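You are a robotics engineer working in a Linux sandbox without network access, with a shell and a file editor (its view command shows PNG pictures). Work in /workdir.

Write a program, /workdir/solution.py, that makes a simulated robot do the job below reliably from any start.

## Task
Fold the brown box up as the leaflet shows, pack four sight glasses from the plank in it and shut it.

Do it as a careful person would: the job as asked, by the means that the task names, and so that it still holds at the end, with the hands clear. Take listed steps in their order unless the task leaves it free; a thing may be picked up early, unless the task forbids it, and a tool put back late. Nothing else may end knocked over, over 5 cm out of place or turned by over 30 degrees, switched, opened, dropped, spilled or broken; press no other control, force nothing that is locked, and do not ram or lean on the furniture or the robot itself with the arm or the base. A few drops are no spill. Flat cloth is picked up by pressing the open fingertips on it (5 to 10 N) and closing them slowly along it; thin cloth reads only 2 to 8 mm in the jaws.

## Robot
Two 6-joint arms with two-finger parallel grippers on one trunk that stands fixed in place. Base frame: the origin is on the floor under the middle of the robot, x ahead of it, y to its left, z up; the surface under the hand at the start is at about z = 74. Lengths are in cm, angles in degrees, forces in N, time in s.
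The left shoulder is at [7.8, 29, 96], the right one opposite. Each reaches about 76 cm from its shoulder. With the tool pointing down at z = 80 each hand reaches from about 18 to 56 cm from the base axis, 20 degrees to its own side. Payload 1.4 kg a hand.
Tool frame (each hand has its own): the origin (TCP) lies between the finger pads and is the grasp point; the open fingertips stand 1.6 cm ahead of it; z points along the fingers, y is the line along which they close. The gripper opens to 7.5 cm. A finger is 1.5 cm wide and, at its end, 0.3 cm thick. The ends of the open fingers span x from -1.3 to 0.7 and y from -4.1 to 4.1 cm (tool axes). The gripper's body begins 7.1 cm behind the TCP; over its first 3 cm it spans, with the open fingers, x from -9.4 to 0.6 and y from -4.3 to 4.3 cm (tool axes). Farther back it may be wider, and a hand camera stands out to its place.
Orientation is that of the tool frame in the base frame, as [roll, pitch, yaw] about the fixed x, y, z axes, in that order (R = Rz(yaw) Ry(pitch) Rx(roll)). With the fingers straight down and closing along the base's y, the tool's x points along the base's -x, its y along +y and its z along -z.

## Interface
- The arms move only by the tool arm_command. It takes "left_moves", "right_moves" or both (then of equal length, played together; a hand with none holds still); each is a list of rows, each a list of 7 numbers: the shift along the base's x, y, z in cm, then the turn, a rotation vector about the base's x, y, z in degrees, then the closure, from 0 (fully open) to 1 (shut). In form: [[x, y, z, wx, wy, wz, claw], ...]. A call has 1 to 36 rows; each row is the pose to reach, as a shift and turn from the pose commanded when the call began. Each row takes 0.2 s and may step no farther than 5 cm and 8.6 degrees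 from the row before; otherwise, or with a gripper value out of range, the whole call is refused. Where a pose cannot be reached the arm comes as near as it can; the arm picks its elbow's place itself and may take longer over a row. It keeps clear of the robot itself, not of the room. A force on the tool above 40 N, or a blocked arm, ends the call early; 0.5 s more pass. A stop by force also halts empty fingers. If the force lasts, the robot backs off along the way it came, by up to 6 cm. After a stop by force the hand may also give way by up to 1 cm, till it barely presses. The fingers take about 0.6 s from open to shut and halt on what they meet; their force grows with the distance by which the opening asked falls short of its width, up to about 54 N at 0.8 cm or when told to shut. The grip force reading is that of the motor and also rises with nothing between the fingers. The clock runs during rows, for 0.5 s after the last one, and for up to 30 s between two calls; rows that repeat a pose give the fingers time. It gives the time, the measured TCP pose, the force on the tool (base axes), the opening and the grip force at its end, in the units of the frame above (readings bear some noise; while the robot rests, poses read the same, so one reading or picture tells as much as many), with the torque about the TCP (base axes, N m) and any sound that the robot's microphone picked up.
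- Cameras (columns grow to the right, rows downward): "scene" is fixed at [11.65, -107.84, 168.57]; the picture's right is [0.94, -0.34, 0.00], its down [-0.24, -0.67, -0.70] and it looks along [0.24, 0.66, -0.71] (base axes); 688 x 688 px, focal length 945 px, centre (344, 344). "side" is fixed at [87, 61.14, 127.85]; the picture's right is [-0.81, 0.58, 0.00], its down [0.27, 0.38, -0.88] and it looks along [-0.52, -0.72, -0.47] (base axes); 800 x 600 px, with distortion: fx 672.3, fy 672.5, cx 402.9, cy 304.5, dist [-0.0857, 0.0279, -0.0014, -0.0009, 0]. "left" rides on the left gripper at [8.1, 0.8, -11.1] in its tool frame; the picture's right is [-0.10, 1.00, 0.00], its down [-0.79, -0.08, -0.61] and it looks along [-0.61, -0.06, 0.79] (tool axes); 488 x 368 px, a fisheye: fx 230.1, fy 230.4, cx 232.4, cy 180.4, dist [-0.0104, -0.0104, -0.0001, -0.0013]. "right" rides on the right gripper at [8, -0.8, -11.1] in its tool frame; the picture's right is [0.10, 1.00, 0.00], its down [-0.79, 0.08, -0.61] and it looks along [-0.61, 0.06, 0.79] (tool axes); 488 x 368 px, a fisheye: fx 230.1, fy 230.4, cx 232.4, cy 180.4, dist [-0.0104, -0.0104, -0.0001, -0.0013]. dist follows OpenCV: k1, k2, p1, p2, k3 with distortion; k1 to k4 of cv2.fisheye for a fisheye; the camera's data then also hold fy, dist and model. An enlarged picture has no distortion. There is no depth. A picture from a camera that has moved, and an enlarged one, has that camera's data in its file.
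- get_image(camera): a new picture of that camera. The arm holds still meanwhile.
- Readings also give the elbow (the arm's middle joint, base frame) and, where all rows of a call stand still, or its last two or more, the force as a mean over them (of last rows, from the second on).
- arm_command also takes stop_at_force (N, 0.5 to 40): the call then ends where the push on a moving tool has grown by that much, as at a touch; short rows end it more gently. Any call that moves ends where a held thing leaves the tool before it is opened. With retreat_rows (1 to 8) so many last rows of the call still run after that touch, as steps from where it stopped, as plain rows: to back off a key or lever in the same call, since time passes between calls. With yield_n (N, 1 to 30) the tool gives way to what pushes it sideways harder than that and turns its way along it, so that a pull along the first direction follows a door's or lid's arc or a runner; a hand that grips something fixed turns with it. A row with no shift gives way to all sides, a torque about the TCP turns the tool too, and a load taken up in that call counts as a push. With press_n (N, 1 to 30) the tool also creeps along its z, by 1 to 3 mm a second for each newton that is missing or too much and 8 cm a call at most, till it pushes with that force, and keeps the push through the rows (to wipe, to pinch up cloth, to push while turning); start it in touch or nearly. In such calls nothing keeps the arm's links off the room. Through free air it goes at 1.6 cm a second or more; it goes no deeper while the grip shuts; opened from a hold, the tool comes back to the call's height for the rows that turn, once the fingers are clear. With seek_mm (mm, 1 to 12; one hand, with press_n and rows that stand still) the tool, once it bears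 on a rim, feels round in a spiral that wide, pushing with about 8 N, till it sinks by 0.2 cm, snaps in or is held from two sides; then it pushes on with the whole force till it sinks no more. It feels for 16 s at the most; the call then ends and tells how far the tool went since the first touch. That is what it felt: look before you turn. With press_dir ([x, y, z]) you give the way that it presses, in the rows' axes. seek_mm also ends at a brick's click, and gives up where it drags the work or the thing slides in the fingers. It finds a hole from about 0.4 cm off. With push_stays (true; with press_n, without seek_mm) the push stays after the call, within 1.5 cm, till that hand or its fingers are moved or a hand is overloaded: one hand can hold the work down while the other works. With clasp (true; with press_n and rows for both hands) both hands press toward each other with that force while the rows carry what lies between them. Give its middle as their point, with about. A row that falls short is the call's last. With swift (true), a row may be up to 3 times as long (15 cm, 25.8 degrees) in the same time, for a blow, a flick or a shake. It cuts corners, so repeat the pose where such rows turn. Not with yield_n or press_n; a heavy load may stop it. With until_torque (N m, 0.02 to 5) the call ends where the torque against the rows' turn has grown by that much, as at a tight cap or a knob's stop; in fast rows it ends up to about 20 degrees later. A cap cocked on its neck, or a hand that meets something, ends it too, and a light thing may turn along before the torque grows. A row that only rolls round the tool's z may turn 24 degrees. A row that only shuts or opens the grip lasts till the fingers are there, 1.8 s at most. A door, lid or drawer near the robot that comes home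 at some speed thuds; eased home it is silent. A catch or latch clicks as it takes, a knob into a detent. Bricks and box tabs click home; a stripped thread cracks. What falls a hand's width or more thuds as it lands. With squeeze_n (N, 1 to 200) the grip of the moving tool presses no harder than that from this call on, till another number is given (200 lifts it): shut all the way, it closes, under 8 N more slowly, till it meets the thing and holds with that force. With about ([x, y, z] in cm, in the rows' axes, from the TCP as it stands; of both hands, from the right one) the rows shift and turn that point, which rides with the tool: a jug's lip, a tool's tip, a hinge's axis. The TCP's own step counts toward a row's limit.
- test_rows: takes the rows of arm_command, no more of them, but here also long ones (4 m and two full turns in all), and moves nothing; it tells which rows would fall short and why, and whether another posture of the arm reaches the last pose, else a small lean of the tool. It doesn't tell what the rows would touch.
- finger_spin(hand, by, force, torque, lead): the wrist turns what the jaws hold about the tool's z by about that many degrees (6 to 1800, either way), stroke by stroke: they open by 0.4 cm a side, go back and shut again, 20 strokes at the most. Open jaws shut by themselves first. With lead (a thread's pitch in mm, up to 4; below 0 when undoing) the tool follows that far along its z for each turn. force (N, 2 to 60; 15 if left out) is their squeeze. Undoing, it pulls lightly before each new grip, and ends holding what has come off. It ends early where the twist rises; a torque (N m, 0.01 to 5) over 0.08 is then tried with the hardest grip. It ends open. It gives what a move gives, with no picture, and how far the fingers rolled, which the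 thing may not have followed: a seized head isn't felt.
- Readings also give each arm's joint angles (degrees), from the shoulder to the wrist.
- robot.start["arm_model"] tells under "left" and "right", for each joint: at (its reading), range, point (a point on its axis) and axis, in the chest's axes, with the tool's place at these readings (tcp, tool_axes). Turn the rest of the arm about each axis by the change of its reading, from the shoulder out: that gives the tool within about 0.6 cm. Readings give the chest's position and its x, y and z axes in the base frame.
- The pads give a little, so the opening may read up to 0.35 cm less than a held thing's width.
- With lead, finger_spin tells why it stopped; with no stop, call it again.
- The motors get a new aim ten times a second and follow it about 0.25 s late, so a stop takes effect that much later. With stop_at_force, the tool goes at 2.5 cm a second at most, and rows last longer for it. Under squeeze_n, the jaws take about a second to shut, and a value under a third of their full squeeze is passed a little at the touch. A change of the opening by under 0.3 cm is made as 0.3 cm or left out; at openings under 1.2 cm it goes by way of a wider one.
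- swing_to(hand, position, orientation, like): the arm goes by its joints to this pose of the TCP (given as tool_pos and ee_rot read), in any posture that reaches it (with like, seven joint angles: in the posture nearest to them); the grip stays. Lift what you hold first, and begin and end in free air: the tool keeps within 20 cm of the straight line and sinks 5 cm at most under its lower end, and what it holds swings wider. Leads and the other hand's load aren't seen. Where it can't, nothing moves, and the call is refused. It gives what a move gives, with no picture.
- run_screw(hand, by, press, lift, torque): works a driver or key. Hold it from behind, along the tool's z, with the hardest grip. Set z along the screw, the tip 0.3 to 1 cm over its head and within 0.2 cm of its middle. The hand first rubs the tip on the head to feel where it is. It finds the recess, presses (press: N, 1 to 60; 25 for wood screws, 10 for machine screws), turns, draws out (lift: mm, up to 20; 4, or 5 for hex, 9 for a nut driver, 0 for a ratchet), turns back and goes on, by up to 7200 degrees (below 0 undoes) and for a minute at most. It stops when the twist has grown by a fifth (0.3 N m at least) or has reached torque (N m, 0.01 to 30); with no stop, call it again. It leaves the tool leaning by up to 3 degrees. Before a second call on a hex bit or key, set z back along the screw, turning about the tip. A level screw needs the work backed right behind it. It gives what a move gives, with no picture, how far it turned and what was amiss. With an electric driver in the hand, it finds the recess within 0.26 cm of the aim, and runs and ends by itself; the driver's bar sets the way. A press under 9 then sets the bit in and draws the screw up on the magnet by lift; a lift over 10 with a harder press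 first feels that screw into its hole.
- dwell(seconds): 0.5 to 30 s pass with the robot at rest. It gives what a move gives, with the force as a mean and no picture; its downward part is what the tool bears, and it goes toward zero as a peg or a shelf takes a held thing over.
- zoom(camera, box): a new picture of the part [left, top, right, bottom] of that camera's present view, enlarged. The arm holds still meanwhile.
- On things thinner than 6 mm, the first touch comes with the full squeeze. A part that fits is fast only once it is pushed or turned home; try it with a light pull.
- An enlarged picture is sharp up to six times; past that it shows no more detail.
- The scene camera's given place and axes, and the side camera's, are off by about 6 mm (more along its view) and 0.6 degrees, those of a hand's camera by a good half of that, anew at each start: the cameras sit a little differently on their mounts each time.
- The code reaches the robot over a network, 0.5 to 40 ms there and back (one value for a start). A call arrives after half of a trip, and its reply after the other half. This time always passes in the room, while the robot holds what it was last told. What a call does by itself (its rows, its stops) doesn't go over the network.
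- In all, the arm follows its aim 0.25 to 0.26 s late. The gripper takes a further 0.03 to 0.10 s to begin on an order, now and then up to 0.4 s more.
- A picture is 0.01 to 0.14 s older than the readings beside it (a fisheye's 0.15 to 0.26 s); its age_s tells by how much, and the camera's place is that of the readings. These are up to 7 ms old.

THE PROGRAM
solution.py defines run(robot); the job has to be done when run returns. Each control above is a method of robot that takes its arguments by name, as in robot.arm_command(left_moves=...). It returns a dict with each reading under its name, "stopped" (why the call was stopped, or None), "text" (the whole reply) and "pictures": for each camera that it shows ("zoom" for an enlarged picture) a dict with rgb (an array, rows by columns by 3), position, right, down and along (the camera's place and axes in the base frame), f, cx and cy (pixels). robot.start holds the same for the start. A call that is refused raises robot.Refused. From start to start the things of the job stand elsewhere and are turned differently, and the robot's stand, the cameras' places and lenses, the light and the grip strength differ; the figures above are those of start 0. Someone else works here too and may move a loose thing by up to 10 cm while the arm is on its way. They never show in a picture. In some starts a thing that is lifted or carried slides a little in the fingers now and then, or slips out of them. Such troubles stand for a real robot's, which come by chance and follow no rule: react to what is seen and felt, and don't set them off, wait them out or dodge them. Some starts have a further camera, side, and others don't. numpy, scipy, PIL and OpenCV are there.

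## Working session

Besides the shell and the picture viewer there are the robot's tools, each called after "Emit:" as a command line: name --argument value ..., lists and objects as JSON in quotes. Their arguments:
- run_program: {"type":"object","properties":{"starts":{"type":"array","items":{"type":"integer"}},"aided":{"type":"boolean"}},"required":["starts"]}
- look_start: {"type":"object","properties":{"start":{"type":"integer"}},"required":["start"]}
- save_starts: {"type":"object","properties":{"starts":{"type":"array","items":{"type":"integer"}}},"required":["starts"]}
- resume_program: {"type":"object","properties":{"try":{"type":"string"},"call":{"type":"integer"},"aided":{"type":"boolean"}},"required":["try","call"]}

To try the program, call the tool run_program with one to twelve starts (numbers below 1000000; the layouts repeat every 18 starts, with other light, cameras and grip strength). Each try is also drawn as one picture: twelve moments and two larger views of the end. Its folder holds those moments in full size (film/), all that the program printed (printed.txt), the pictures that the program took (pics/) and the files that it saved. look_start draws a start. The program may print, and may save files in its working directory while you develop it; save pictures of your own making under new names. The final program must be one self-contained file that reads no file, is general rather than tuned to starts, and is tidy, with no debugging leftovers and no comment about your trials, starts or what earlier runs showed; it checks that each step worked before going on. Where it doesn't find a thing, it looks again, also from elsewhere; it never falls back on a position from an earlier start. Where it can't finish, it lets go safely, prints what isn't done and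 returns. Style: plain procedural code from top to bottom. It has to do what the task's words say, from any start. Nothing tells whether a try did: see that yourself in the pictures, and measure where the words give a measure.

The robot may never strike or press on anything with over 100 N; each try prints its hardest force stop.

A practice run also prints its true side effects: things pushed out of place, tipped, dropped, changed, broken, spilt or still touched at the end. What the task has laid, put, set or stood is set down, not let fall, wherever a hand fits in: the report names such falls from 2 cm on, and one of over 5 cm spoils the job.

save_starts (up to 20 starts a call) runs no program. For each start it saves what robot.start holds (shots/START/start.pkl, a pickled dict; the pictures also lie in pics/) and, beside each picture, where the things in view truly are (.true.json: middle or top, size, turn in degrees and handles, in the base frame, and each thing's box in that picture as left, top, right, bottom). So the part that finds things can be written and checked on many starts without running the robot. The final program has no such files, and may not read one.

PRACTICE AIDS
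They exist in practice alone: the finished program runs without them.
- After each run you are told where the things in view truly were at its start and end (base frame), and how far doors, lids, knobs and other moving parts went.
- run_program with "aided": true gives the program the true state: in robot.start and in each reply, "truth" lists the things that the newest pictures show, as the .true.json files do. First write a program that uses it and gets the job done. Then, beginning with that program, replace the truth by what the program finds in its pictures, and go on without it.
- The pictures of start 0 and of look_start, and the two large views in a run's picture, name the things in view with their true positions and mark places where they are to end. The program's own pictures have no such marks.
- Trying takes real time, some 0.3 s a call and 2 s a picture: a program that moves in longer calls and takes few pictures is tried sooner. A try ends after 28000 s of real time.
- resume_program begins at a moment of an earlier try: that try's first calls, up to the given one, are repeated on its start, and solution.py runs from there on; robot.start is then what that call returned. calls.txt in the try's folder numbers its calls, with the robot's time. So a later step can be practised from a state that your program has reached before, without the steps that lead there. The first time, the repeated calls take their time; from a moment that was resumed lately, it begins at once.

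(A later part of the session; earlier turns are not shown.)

```bash
cd /workdir && ls && wc -l p1.py p2.py p3.py lib.py f1.py f2.py f3.py f4.py f5.py && cat p1.py
```

```text
c1.py
cal.pkl
crop.py
dry.py
f1.py
f2.py
f3.py
f4.py
f5.py
flex.pkl
kin.py
lg.py
lib.py
log.pkl
log2.pkl
mk.sh
mont.py
old
p1.py
p2.py
p3.py
pics
rect.py
runs
shots
solution.py
start0
t.py
v.py
view
vt.py
  349 p1.py
  333 p2.py
  239 p3.py
  227 lib.py
   65 f1.py
   39 f2.py
   51 f3.py
   59 f4.py
   58 f5.py
 1420 total
"""Fold the mailer box, pack four sight glasses in it and shut it.

Lengths are in cm, angles in degrees and forces in N. A hand's place is that of the point midway between its
fingertips. The box frame stands on the table under the middle of the base: u runs along the front wall, away from
the robot, v points to the front wall and z up. Directions in the table's plane are azimuths: 0 is +u, 90 is +v.
"""
from itertools import product
from types import SimpleNamespace

import cv2
import numpy as np
from scipy.optimize import least_squares
from scipy.spatial import cKDTree
from scipy.spatial.distance import cdist
from scipy.spatial.transform import Rotation

TABLE = 74.0
OPEN = 7.5
EX, EY, UP = np.eye(3)
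ZERO = np.zeros(3)
HANDS = ('left', 'right')
OTHER = {'left': 'right', 'right': 'left'}
S = SimpleNamespace()  # all that is known about the arms, the table and the box


class Trouble(Exception):
    """A step has not gone as it should."""


# ---------------------------------------------------------------------------------------------- vectors and turns

def sind(deg):
    return np.sin(np.radians(deg))


def cosd(deg):
    return np.cos(np.radians(deg))


def norm(v):
    return np.linalg.norm(v, axis=-1)


def unit(v):
    return np.asarray(v, float) / norm(v)


def rot(axis, deg):
    """The turn about an axis by an angle, or by each of many."""
    x, y, z = unit(axis)
    K = np.array([[0, -z, y], [z, 0, -x], [-y, x, 0]])
    a = np.radians(deg)[..., None, None]
    return np.eye(3) + np.sin(a) * K + (1 - np.cos(a)) * (K @ K)


def rotvec(R):
    return Rotation.from_matrix(R).as_rotvec(degrees=True)


def from_rotvec(v):
    return Rotation.from_rotvec(v, degrees=True).as_matrix()


def tool(camera, *leans):
    """Fingers down with the camera's side at an azimuth; each (azimuth, angle) then swings the tips that way."""
    R = rot(UP, camera) @ np.diag([1., -1, -1])
    for toward, deg in leans:
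        R = rot((sind(toward), -cosd(toward), 0), deg) @ R
    return R


# ------------------------------------------------------------------------------------------------ model of an arm

BASE = {'left': np.array([6., 30, 96]), 'right': np.array([6., -30, 96])}
UPPER_ARM, FOREARM, ELBOW_KINK = 26.4, np.hypot(24.5, 6), np.degrees(np.arctan2(6, 24.5))
LOWEST = np.array([-140, -88, ELBOW_KINK + 5, -88, -88, -118.])
HIGHEST = np.array([140, 118, 175, 88, 88, 118.])
STIFFNESS = np.array([260, 470, 330, 16, 18, 13.])  # of the joints, N m per radian
FLIP = np.diag([-1., 1, -1])
CAPSULES = [  # link (hand, wrist, forearm, upper arm), both ends, radius, the share of the opening that it moves by
    (0, (-.2, 0, -.4), (-1.2, 0, -6.6), .5, .5),
    (0, (-.2, 0, -.4), (-1.2, 0, -6.6), .5, -.5),
    (0, (-.5, 0, -7.6), (-9.5, 0, -7.6), 1.2, 0),
    (0, (1, 3.9, -10.3), (-9.5, 4.2, -8.9), .6, 0),
    (0, (1, -3.9, -10.3), (-9.5, -4.2, -8.9), .6, 0),
    (0, (-4.4, 0, -11.6), (-4.4, 0, -18.2), 2.9, 0),
    (0, (-2, 0, -12.8), (9, 0, -13.6), 1.2, 0),
    (1, (0, 0, 0), (.5, 0, -7.9), 3.3, 0),
    (1, (2.6, 0, -5), (7.2, 0, -7.1), 3.3, 0),
    (2, (-24.5, 0, .5), (.5, 0, 0), 4.1, 0),
    (3, (0, 0, 0), (0, 0, -26), 4.5, 0)]
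BALL_AT = np.vstack([np.linspace(c[1], c[2], 8) for c in CAPSULES])
BALL_LINK, BALL_RADIUS, BALL_SHARE = (np.repeat([c[i] for c in CAPSULES], 8) for i in (0, 3, 4))


def links(hand, q):
    """For joint angles: the fingertips' place, the tool's axes, the joints' places and axes, the links' axes."""
    q = np.asarray(q, float)
    plane = rot(UP, q[..., 0])
    upper = plane @ rot(EY, q[..., 1])
    fore = plane @ rot(EY, q[..., 1] + q[..., 2] - 90)
    wrist = plane @ rot(EY, q[..., 1] + q[..., 2] + q[..., 3] - 180)
    R = wrist @ rot(EX, q[..., 4]) @ rot(UP, q[..., 5]) @ FLIP
    shoulder = BASE[hand] + 2 * plane[..., 0]
    elbow = shoulder + UPPER_ARM * upper[..., 2]
    bend = elbow + fore @ [24.5, 0, 6]
    centre = bend - 7.4 * wrist[..., 2]
    places = np.stack([shoulder - 2 * plane[..., 0], shoulder, elbow, bend, centre, centre], -2)
    axes = np.stack([plane[..., 2], plane[..., 1], plane[..., 1], plane[..., 1], wrist[..., 0], -R[..., 2]], -2)
    return centre + R @ [4.4, 0, 18.23], R, places, axes, (wrist, fore, upper)


def solve(hand, p, R, least_bend=12):
    """Joint angles for a pose. Beyond reach the elbow's angle falls under the straight arm's."""
    d = p - R @ [4.4, 0, 18.23] - BASE[hand]
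    q1 = np.degrees(np.arctan2(d[..., 1], d[..., 0]))
    M = rot(UP, -q1) @ R @ FLIP
    pitch = np.degrees(np.arctan2(M[..., 0, 2], M[..., 2, 2]))
    q5 = -np.degrees(np.arcsin(np.clip(M[..., 1, 2], -1, 1)))
    q6 = np.degrees(np.arctan2(M[..., 1, 0], M[..., 1, 1]))
    r, z = norm(d[..., :2]) - 2 + 7.4 * sind(pitch), d[..., 2] + 7.4 * cosd(pitch)
    c = (r * r + z * z - UPPER_ARM ** 2 - FOREARM ** 2) / (2 * UPPER_ARM * FOREARM)
    bend = np.degrees(np.arccos(np.clip(c, -1, 1)) - np.arccosh(np.maximum(c, 1)))
    b = np.maximum(bend, least_bend)
    q2 = np.degrees(np.arctan2(r, z) - np.arctan2(FOREARM * sind(b), UPPER_ARM + FOREARM * cosd(b)))
    return np.stack([q1, q2, bend + ELBOW_KINK, pitch - q2 - b - ELBOW_KINK + 180, q5, q6], -1)


def motors_for(hand, p, R):
    """The motors' angles that truly bring the hand to a pose."""
    return solve(hand, p - S.error[hand][6:9], R) - S.error[hand][:6]


def pose_at(hand, q):
    """Where the hand truly is with the motors at these angles."""
    p, R = links(hand, q + S.error[hand][:6])[:2]
    return p + S.error[hand][6:9], R


def balls(hand, q, w, truly=True):
    """Centres of the balls that fill the arm: as it truly stands, or as the robot believes."""
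    error = S.error[hand] * truly
    p, R, places, _, (wrist, fore, upper) = links(hand, q + error[:6])
    frames = np.stack([R, wrist, fore, upper], -3)[..., BALL_LINK, :, :]
    origins = np.stack([p, places[..., 3, :], places[..., 3, :], places[..., 2, :]], -2)[..., BALL_LINK, :]
    return origins + np.einsum('...ij,...j->...i', frames, BALL_AT + w * BALL_SHARE[:, None] * EY) + error[6:9]


def reach_room(hand, q):
    """How far a posture is from the joints' stops, from the straight arm and from the robot's body."""
    stops = np.minimum(q - LOWEST, HIGHEST - q).min(-1)
    stretch = (q[..., 2] - ELBOW_KINK - 12 + min(0, S.error[hand][2])) / 3
    b, radius = balls(hand, q, 0, False)[..., BALL_LINK < 2, :], BALL_RADIUS[BALL_LINK < 2]
    shelf = norm(np.maximum(np.abs(b - [4.1, 0, 82.3]) - [12.2, 43, 2.6], 0)) - radius
    column = norm(b[..., :2] - BASE[hand][:2]) - radius - 4
    return np.minimum(np.minimum(stops, stretch), np.minimum(shelf, column).min(-1))


def arm_gap(hand, q, w):
    """The gap to the other arm."""
    other, gaps = OTHER[hand], []
    for truly in (True, False):
        mine = balls(hand, q, w, truly)
        d = cdist(mine.reshape(-1, 3), balls(other, S.motors[other], opening(other), truly)) - BALL_RADIUS
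        gaps.append((d.min(1).reshape(mine.shape[:-1]) - BALL_RADIUS).min(-1))
    return np.minimum(*gaps)


# ------------------------------------------------------------------------------------------------------- readings

def read_pose(hand, reading):
    R = Rotation.from_euler('xyz', reading[hand + '_ee_rot'], degrees=True).as_matrix()
    return np.array(reading[hand + '_tool_pos']) + 1.6 * R[:, 2], R


def pose(hand):
    return pose_at(hand, solve(hand, *read_pose(hand, S.reading), 0))


def here(hand):
    """Where the point of the tool that is being steered has got to."""
    p, R = pose(hand)
    return p + R @ S.aim[hand]['at']


def force(hand):
    return np.array(S.reading[hand + '_contact_force'])


def load_centre(hand):
    """Where the table bears the hand, from between its fingertips."""
    moment = 100 * np.array(S.reading[hand + '_moment']) + np.cross(-1.6 * pose(hand)[1][:, 2], force(hand))
    return np.cross(UP, moment) / max(5, force(hand)[2])


def opening(hand):
    return S.reading[hand + '_opening']


def grip(hand):
    return S.reading[hand + '_finger_force']


# --------------------------------------------------------------------------------------------------------- motion
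# An aim is a dict: the point `at` of the tool is to be at p, with the tool's axes R and the opening w, while the
# force F acts on it. `bias` is what the joints are given on top to overcome their friction. A waypoint holds the
# entries that change, and may ask for at least n rows.

def take_over(hand, w):
    """Go on from where the hand is, as the robot does after a stop."""
    S.sent[hand] = read_pose(hand, S.reading)
    S.motors[hand] = solve(hand, *S.sent[hand], 0)
    at = S.aim[hand]['at'] if hand in S.aim else ZERO
    p, R = pose(hand)
    S.aim[hand] = dict(p=p + R @ at, R=R, w=w, F=ZERO, at=at, bias=np.zeros(6))


def steer_by(hand, at):
    aim = S.aim[hand]
    S.aim[hand] = dict(aim, p=aim['p'] + aim['R'] @ (at - aim['at']), at=at)


def command_for(hand, aim):
    """The motors' angles for an aim, allowing for the joints' give under its force."""
    q = motors_for(hand, aim['p'] - aim['R'] @ aim['at'], aim['R'])
    q[2] = max(q[2], ELBOW_KINK + 12 - S.error[hand][2])
    places, axes = links(hand, q)[2:4]
    torque = np.sum(axes * np.cross((aim['p'] - places) / 100, aim['F']), 1)
    return np.clip(q - np.degrees(torque / STIFFNESS) + aim['bias'], LOWEST + .3, HIGHEST - .3)


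def strides(a, b, step, turn):
    """How many rows it takes from one pose to another."""
    return int(np.ceil(max(norm(b[0] - a[0]) / step, norm(rotvec(b[1] @ a[1].T)) / turn, 1e-3)))


def aims_through(hand, waypoints, step, turn):
    aims, a = [], S.aim[hand]
    for waypoint in waypoints:
        b = {key: waypoint.get(key, a[key]) for key in a}
        n = max(waypoint.get('n', 1), strides(*(links(hand, command_for(hand, x)) for x in (a, b)), step, turn))
        for t in np.arange(1, n + 1) / n:
            aim = {key: a[key] + t * (b[key] - a[key]) for key in a}
            aims.append(dict(aim, R=from_rotvec(t * rotvec(b['R'] @ a['R'].T)) @ a['R']))
        a = b
    return aims


def move_hands(waypoints, step=3.5, turn=7.5, **options):
    """Take one hand or both through waypoints. Tells whether they got through without a stop by force."""
    aims = {hand: aims_through(hand, ways, step, turn) for hand, ways in waypoints.items()}
    rows, last = [], {hand: S.motors[hand] for hand in aims}
    for i in range(max(map(len, aims.values()))):
        aim = {hand: aims[hand][min(i, len(aims[hand]) - 1)] for hand in aims}
        q = {hand: command_for(hand, aim[hand]) for hand in aims}
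        n = max(strides(links(hand, last[hand]), links(hand, q[hand]), 4.5, 8.45) for hand in aims)
        n += n > 1
        rows += [{hand: (aim[hand], last[hand] + (q[hand] - last[hand]) * k / n) for hand in aims}
                 for k in range(1, n + 1)]
        last = q
    while rows:
        batch, moves = rows[:36], {}
        for hand in aims:
            (p0, R0), (p, R) = S.sent[hand], links(hand, [row[hand][1] for row in batch])[:2]
            claw = [np.clip(1 - row[hand][0]['w'] / OPEN, 0, 1) for row in batch]
            shift = p - p0 - 1.6 * (R[..., 2] - R0[:, 2])
            moves[hand + '_moves'] = np.c_[shift, rotvec(R @ R0.T), claw].tolist()
        S.reading = S.robot.arm_command(**moves, **options)
        S.heard += str(S.reading.get('heard', ''))
        for hand in aims:
            S.aim[hand], S.motors[hand] = batch[-1][hand]
            S.sent[hand] = links(hand, S.motors[hand])[:2]
        stopped = S.reading['stopped'] or ''
        fell_short = any('out of reach' in key for key in S.reading)
        if stopped or fell_short:
            for hand in HANDS if 'limit' in stopped else aims:
                take_over(hand, S.aim[hand]['w'])
            if fell_short:
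                raise Trouble('an arm could not get where it was sent')
            if 'left the tool' not in stopped:
                return False
            done = int(stopped.split('row ')[1].split()[0]) - 1
            rest = {hand: [row[hand][0] for row in rows[done:]] for hand in aims}
            return move_hands(rest, 4.4, 8.4, **options)
        rows = rows[36:]
    return True


def move(hand, *waypoints, **options):
    return move_hands({hand: waypoints}, **options)


def wait(seconds):
    S.reading = S.robot.dwell(seconds=seconds)
    S.heard += str(S.reading.get('heard', ''))


def trim(hand, tries=3):
    """Take out what sag and friction leave between the hand and its aim."""
    for _ in range(tries):
        aim = S.aim[hand]
        if norm(here(hand) - aim['p']) < .15:
            return
        short = motors_for(hand, aim['p'] - aim['R'] @ aim['at'], aim['R']) - motors_for(hand, *pose(hand))
        move(hand, dict(bias=np.clip(aim['bias'] + np.clip(short, -3, 3), -5, 5)))


def touch_down(hand):
    """Sink in small steps till something bears the hand."""
    before = force(hand)[2]
    for _ in range(14):
        move(hand, dict(p=S.aim[hand]['p'] - .2 * UP))
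        if force(hand)[2] - before > 4 and here(hand)[2] - S.aim[hand]['p'][2] > .05:
            return
    raise Trouble('the hand found nothing to bear on')


def press(hand, newtons, tries=4):
    """Press down with this force where the hand stands."""
    move(hand, dict(p=here(hand), F=newtons * UP, n=3))
    for _ in range(tries):
        missing = newtons * UP - force(hand)
        if norm(missing) < 2.5:
            return
        move(hand, dict(p=here(hand), F=S.aim[hand]['F'] + .6 * missing, n=2))


def keep_pressing(hand, newtons):
    """The force to ask for next so that the hand goes on pressing down this hard."""
    return S.aim[hand]['F'] + .7 * (newtons - force(hand)[2]) * UP


def land(hand, p, R, at=ZERO, high=4):
    """Set a point of the open hand down on p."""
    move(hand, dict(p=p + high * UP, R=R, w=OPEN, F=ZERO, at=at, bias=np.zeros(6)), dict(p=p + UP))
    trim(hand)
    touch_down(hand)


def lift(hand, height=8):
    """Stop pressing and rise till the fingertips are this high over the table."""
    steer_by(hand, ZERO)
    p = S.aim[hand]['p']
    move(hand, dict(F=ZERO), dict(p=p + max(0, TABLE + height - p[2]) * UP, bias=np.zeros(6)))


def let_go(hand, w=4.):
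    move(hand, dict(p=here(hand), w=w, F=ZERO, n=3), squeeze_n=200)
    lift(hand)
```

```bash
cd /workdir && cat p2.py
```

```text
# ----------------------------------------------------------------------------------------------- model of the box
# The box's state is a dict: the place x, y, z of its frame, the turns psi, pitch and roll, and each panel's angle.

def die_cut():
    """For each panel: the panel it hangs on, a point of the crease, the way it lies when flat, and its outline."""
    def mirrored(half):
        return half + [(-u, v) for u, v in half[::-1]]

    panels = {
        'base': (None, (0, 0), (0, 1), mirrored([(8.25, -8.68), (8.25, 8.65)])),
        'front': ('base', (0, 8.65), (0, 1), mirrored([(8.3, 8.65), (8.3, 12.97)])),
        'top': ('front', (0, 12.97), (0, 1), mirrored([(7.85, 12.97), (7.85, 13.72)])),
        'inner': ('top', (0, 13.72), (0, 1),
                  mirrored([(7.7, 13.72), (7.7, 17.7), (6.2, 17.7), (6.2, 18), (2.9, 18), (2.9, 17.7)])),
        'back': ('base', (0, -8.68), (0, -1), mirrored([(8.3, -13.05), (8.3, -8.68)])),
        'lid': ('back', (0, -13.05), (0, -1), mirrored([(7.78, -29.35), (7.78, -13.05)])),
        'tuck': ('lid', (0, -29.35), (0, -1), mirrored([(6.05, -32.8), (7.2, -29.35)]))}
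    for s, side in SIDES.items():
        for name, parent, crease, way, outline in (
                (side, 'base', (8.25, 0), (s, 0), [(8.25, -8.35), (12.48, -8.35), (12.48, 8.35), (8.25, 8.35)]),
                (side + ' front ear', side, (0, 8.33), (0, 1),
                 [(8.45, 8.33), (12.3, 8.33), (12.3, 11.9), (11.3, 13.9), (8.45, 13.9)]),
                (side + ' back ear', side, (0, -8.33), (0, -1),
                 [(8.45, -13.4), (11.3, -13.4), (12.3, -11.6), (12.3, -8.33), (8.45, -8.33)]),
                (side + ' wing', 'lid', (7.78, 0), (s, 0),
                 [(7.78, -28.7), (11.2, -27.4), (11.2, -17.7), (10.3, -15), (7.78, -13.65)])):
            panels[name] = parent, (s * crease[0], crease[1]), way, [(s * u, v) for u, v in outline][::s]
    return panels


def rim_points():
    """Points along both faces of all panels' edges, the edges' directions there, and the panels' numbers."""
    rows = []
    for i, (_, _, _, outline) in enumerate(PANELS.values()):
        for a, b in zip(np.array(outline), np.roll(outline, -1, 0)):
            n = max(2, int(norm(b - a) / .45))
            rows += [[*(a + (k + .5) / n * (b - a)), z, *unit(b - a), 0, i] for z in (0, CARD) for k in range(n)]
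    rows = np.array(rows)
    return rows[:, :3], rows[:, 3:6], rows[:, 6].astype(int)


def face_points():
    """Points spread evenly over all panels, and the panels' numbers."""
    rows = np.array([(u, v, CARD / 2, i) for i, panel in enumerate(PANELS.values())
                     for u, v in product(np.arange(-12, 12.1, 1.2), np.arange(-32.5, 18, 1.2))
                     if cv2.pointPolygonTest(np.float32(panel[3]), (u, v), False) >= 0])
    return rows[:, :3], rows[:, 3].astype(int)


CARD = .3
SIDES = {1: 'far', -1: 'near'}
PANELS = die_cut()
RIM, RIM_WAY, RIM_PANEL = rim_points()
FACE, FACE_PANEL = face_points()


def box_frame(box):
    return (rot(UP, box['psi']) @ rot(EX, -box['pitch']) @ rot(EY, box['roll']),
            np.array([box['x'], box['y'], TABLE + box['z']]))


def frame_numbers(B, origin):
    """The entries of a state that put the box frame there."""
    psi, tip, roll = Rotation.from_matrix(B).as_euler('ZXY', degrees=True)
    return dict(x=origin[0], y=origin[1], z=origin[2] - TABLE, psi=psi, pitch=-tip, roll=roll)


def panel_frames(box):
    """For each panel the turn and shift that take it from the flat drawing to its place in the room."""
    frames = {None: box_frame(box)}
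    for name, (parent, crease, way, _) in PANELS.items():
        R, t = frames[parent]
        if box.get(name):
            Q, a = rot((way[1], -way[0], 0), box[name]), np.array([*crease, CARD / 2])
            R, t = R @ Q, t + R @ (a - Q @ a)
        frames[name] = R, t
    del frames[None]
    return frames


def in_room(box, points, panels):
    R, t = map(np.array, zip(*panel_frames(box).values()))
    return np.einsum('nij,nj->ni', R[panels], points) + t[panels]


def point(u, v, z):
    B, origin = box_frame(S.box)
    return origin + B @ [u, v, z]


def vector(u, v, z):
    return box_frame(S.box)[0] @ [u, v, z]


def facing(camera, *leans):
    return box_frame(S.box)[0] @ tool(camera, *leans)


# ------------------------------------------------------------------------------------------------------- pictures

def true_camera(name, picture, read, error):
    """A camera's place and axes, given how far the arm and the camera's mount are off."""
    position, axes = picture['position'], np.c_[picture['right'], picture['down'], picture['along']]
    if name not in HANDS:
        return position + error[9:12], from_rotvec(error[12:]) @ axes
    p, R = links(name, solve(name, *read, 0) + error[:6])[:2]
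    on_tool = read[1].T @ (position - read[0]) + error[9:12]
    return p + error[6:9] + R @ on_tool, R @ from_rotvec(error[12:]) @ read[1].T @ axes


def to_pixels(view, camera, points):
    x, y, z = np.moveaxis((points - camera[0]) @ camera[1], -1, 0)
    lens = view['picture']
    if lens.get('model') == 'fisheye':
        r = np.hypot(x, y) + 1e-9
        angle = np.minimum(np.arctan2(r, z), 1.7)
        scale = angle * np.polyval([*lens['dist'][::-1], 1], angle * angle) / r
    else:
        scale = 1 / np.maximum(z, 1e-3)
    return np.stack([lens['cx'] + lens['f'] * x * scale, lens['cy'] + lens.get('fy', lens['f']) * y * scale], -1)


def sample(image, pixels):
    flat = np.clip(pixels, -9, 9999).reshape(-1, 1, 2).astype(np.float32) - .5
    parts = [cv2.remap(image, flat[i:i + 30000], None, cv2.INTER_LINEAR) for i in range(0, len(flat), 30000)]
    return np.concatenate(parts).reshape(pixels.shape[:-1])


def blur(image, sigma):
    return cv2.GaussianBlur(image.astype(np.float32), (0, 0), sigma)


def make_view(name, picture, reading):
    """A picture with its camera and with maps of what looks like card, table, robot, glass and cut edge."""
    rgb = blur(picture['rgb'], .7)
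    if name in HANDS:
        gripper = np.median(rgb[290:340, 200:270], (0, 1)) + 1
        rgb *= gripper.mean() / gripper
    r, g, b = np.moveaxis(rgb, -1, 0)
    red, yellow, light = (r - g) / (r + g + 12), (g - b) / (g + b + 12), rgb.mean(2)
    brown = np.minimum(1.3 * red, yellow)
    likely = (brown > .08) & (yellow < .3) & (light > 35)
    level, bright = (np.median(brown[likely]), np.median(light[likely])) if likely.any() else (.14, 100)
    brown = brown / level * (yellow < .35)
    colour = np.hypot(red, yellow)
    blind = (colour < .075) & (light < .95 * bright) | (light < 16)
    grain = blur(np.abs(light - blur(light, 1.5)), 1) / (blur(light, 3) + 20)
    read = read_pose(name, reading) if name in HANDS else None
    return dict(name=name, picture=picture, read=read, camera=true_camera(name, picture, read, S.error[name]),
                brown=brown, colour=colour, blind=np.float32(blind), table=np.float32((red < -.07) & (yellow > 0)),
                card=np.float32(np.where(blind, 0, np.where(brown > .55, 1, -1))),
                blue=np.clip((b - r) / bright, 0, 1) * (b > g + 8), cut=grain * (blur(brown > .55, 2) > .5))


def look(*names):
    """Views from cameras, once the arms have come to rest."""
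    wait(.5)
    return [make_view(name, S.robot.get_image(camera=name)['pictures'][name], S.reading) for name in names]


# ------------------------------------------------------------------------------- fitting the model to the pictures

def nudged(view, box):
    """The camera of a view with the small errors that a fit has allowed it."""
    d = [box.get((id(view), i), 0) for i in range(6)]
    return view['camera'][0] + d[:3], from_rotvec(d[3:]) @ view['camera'][1]


def silhouette(view, pixels, scale, with_edges):
    mask = np.zeros(np.multiply(view['brown'].shape, scale), np.uint8)
    corners = np.int32(np.round((scale * np.clip(pixels, -3000, 3000) - .5) * 16))
    for i in range(len(PANELS)):
        low, high = (corners[(RIM_PANEL == i) & (RIM[:, 2] == z)] for z in (0, CARD))
        cv2.fillPoly(mask, [low], 1, shift=4)
        cv2.fillPoly(mask, [high], 1, shift=4)
        for quad in np.stack([low, high, np.roll(high, 1, 0), np.roll(low, 1, 0)], 1) if with_edges else ():
            cv2.fillConvexPoly(mask, quad, 1, shift=4)
    return mask.astype(np.float32)


def cover(views, box):
    """The area of card that the model covers in the views, less the area of other things."""
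    rim = in_room(box, RIM, RIM_PANEL)
    return sum((silhouette(v, to_pixels(v, v['camera'], rim), 1, False) * v['card']).sum() for v in views)


def outline(view, box):
    """The rim points on the model's silhouette: their numbers, pixels and outward normals."""
    camera = nudged(view, box)
    pixels = to_pixels(view, camera, in_room(box, RIM, RIM_PANEL))
    along = to_pixels(view, camera, in_room(box, RIM + .2 * RIM_WAY, RIM_PANEL)) - pixels
    normal = along[:, ::-1] * [1, -1] / (norm(along)[:, None] + 1e-9)
    probes = pixels[:, None] + normal[:, None] * np.array([-4, -1.2, 1.2, 4])[:, None]
    inside = sample(silhouette(view, pixels, 2, True), 2 * probes) > .5
    side = 1 * (inside[:, 1] & ~inside[:, 2] & ~inside[:, 3]) - (inside[:, 2] & ~inside[:, 1] & ~inside[:, 0])
    shown = (pixels > 3).all(1) & (pixels < np.array(view['brown'].shape[::-1]) - 3).all(1)
    i = np.flatnonzero((side != 0) & shown & (norm(along) > .25))
    return i, pixels[i], normal[i] * side[i, None]


def card_edges(view, pixels, normals, reach):
    """Whether the card ends within reach along each normal, and where."""
    steps = np.arange(-reach - 3, reach + 3.6, .5)
    probes = pixels[:, None] + normals[:, None] * steps[:, None]
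    brown, blind = sample(view['brown'], probes), sample(view['blind'], probes)
    j = np.arange(6, len(steps) - 7)
    inside, outside = np.maximum(brown[:, j - 3], brown[:, j - 5]), np.minimum(brown[:, j + 4], brown[:, j + 6])
    middle = (np.minimum(inside, 1.1) + outside) / 2
    ends = (inside > .7) & (outside < .45) & (brown[:, j] >= middle) & (brown[:, j + 1] < middle)
    ends &= np.minimum(blind[:, j + 4], blind[:, j + 7]) < .5
    at = steps[j] + .5 * (brown[:, j] - middle) / np.maximum(brown[:, j] - brown[:, j + 1], 1e-6)
    nearest = np.argmin(np.where(ends, np.abs(steps[j]), 1e3), 1)
    return ends.any(1), at[np.arange(len(pixels)), nearest]


def fit(views, box, spread, reaches=(14, 8, 5, 3, 3)):
    """Change the state, within its spread, till its silhouette lies on the card's edges.

    Gives the state, the covariance of the entries in `spread`, and whether the views bear the state out.
    """
    spreads = {**spread, **{(id(v), i): .08 if i < 3 else .25 for v in views for i in range(6)}}
    names, sigma = list(spreads), np.array(list(spreads.values()), float)
    start = np.array([box.get(name, 0.) for name in names])
    values, firmness = start, np.diag(sigma ** -2)

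    def state(values):
        return {**box, **dict(zip(names, values))}

    def misfit(values):
        x = state(values)
        return np.concatenate([np.sum((to_pixels(v, nudged(v, x), in_room(x, RIM[i], RIM_PANEL[i])) - to) * n, 1)
                               for v, i, to, n in found])

    for reach in reaches:
        found = []
        for view in views:
            i, pixels, normals = outline(view, state(values))
            if len(i):
                ok, at = card_edges(view, pixels, normals, reach)
                found.append((view, i[ok], (pixels + at[:, None] * normals)[ok], normals[ok]))
        if sum(len(f[1]) for f in found) < 10:
            break
        off = misfit(values)
        J = np.array([misfit(values + .05 * e) - off for e in np.eye(len(names))]).T / .05
        change, scale = np.zeros(len(names)), max(.6, reach / 4)
        for _ in range(5):
            weight = (1 + ((off + J @ change) / scale) ** 2) ** -2 / (2 * scale) ** 2
            firmness = J.T @ (J * weight[:, None]) + np.diag(sigma ** -2)
            change = -np.linalg.solve(firmness, J.T @ (weight * off) + (values - start) / sigma ** 2)
        values = values + change
    good, bad = agreement(views, state(values))
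    n = len(spread)
    return ({**box, **dict(zip(spread, values))}, np.linalg.inv(firmness)[:n, :n], good > 50 and bad < .2 * good)


def agreement(views, box):
    """How many points of the silhouette the views bear out, and how many they contradict."""
    good = bad = 0
    for view in views:
        i, pixels, normals = outline(view, box)
        if len(i):
            ok = card_edges(view, pixels, normals, 2)[0]
            wrong = (sample(view['table'], pixels - 3 * normals) > .9) | (sample(view['card'], pixels + 3 * normals) > .9)
            good, bad = good + ok.sum(), bad + (wrong & ~ok).sum()
    return good, bad


def search(views, box, reach, turn):
    """States, the likeliest first, with the box shifted and turned on the table to where the views show card."""
    steps = np.linspace(-reach, reach, 2 * min(17, round(reach)) + 1)
    shifts = np.array([(x, y, 0) for x, y in product(steps, steps)])
    found = []
    for psi in box['psi'] + np.arange(-turn, turn + 1, 5):
        points = in_room(dict(box, psi=psi), FACE[::4], FACE_PANEL[::4]) + shifts[:, None]
        score = sum(sample(v['card'], to_pixels(v, v['camera'], points)).sum(1) for v in views)
        x, y, _ = shifts[np.argmax(score)]
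        found.append((score.max(), dict(box, x=box['x'] + x, y=box['y'] + y, psi=(psi + 180) % 360 - 180)))
    return [state for _, state in sorted(found, key=lambda f: -f[0])]


def measure(views, box, spread, ranges):
    """Fit the state after trying each of the given panels through its range of angles."""
    for name, angles in ranges.items():
        box = max((dict(box, **{name: angle}) for angle in angles), key=lambda x: cover(views, x))
    return fit(views, box, spread)


ON_TABLE = dict(x=2, y=2, psi=5)


def see(spread=None, ranges=None, cameras=HANDS):
    """Bring the box's state up to date. If it is not where it was, search for it with the scene camera too."""
    spread, ranges = {**ON_TABLE, **(spread or {})}, ranges or {}
    views = look(*cameras)
    box, _, sure = measure(views, S.box, spread, ranges)
    if not sure:
        views += look(*(name for name in (*HANDS, 'scene') if name not in cameras))
        tries = [measure(views, x, spread, ranges) for x in [S.box] + search(views, S.box, 14, 25)[:3]]
        box, _, sure = max(tries, key=lambda t: (t[2], cover(views, t[0])))
    if not sure:
        raise Trouble('the box is not to be seen as it should be')
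    S.box = box
    return views


def edge_angle(views, name, angles):
    """The angle at which a flap's rim lies on the ribbed cut edge of the card."""
    _, crease, way, _ = PANELS[name]
    i = (RIM_PANEL == list(PANELS).index(name)) & (RIM[:, 2] == 0) & ((RIM[:, :2] - crease) @ way > 1)
    rims = np.array([in_room(dict(S.box, **{name: a}), RIM[i] + CARD / 2 * UP, RIM_PANEL[i]) for a in angles])
    score = sum(np.minimum(sample(v['cut'], to_pixels(v, v['camera'], rims)), .06).mean(1) for v in views)
    return angles[np.argmax(score)]


GLASS_RADIUS, GLASS_HEIGHT, PLANK_HEIGHT = 2.6, 2., .8


def find_glasses(views, floor):
    """Middles of the blue rings that stand on something of this height."""
    xs, ys = np.arange(10, 75, .15), np.arange(-45, 50, .15)
    grid = np.stack(np.meshgrid(xs, ys, TABLE + floor + GLASS_HEIGHT, indexing='ij'), -1)[:, :, 0]
    r = np.hypot(*np.mgrid[-22:23, -22:23]) * .15
    ring, rest = np.abs(r - GLASS_RADIUS + .3) < .25, (np.abs(r - GLASS_RADIUS - .4) < .25) | (r < 1.3)
    kernel = np.float32(ring / ring.sum() - rest / rest.sum())
    score = np.max([cv2.filter2D(sample(v['blue'], to_pixels(v, v['camera'], grid)), -1, kernel) for v in views], 0)
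    glasses, least = [], max(.12, .45 * score.max())
    while score.max() > least:
        middle = grid[np.unravel_index(np.argmax(score), score.shape)]
        glasses.append(middle - GLASS_HEIGHT / 2 * UP)
        score[norm(grid - middle) < 1.8 * GLASS_RADIUS] = 0
    return glasses
```

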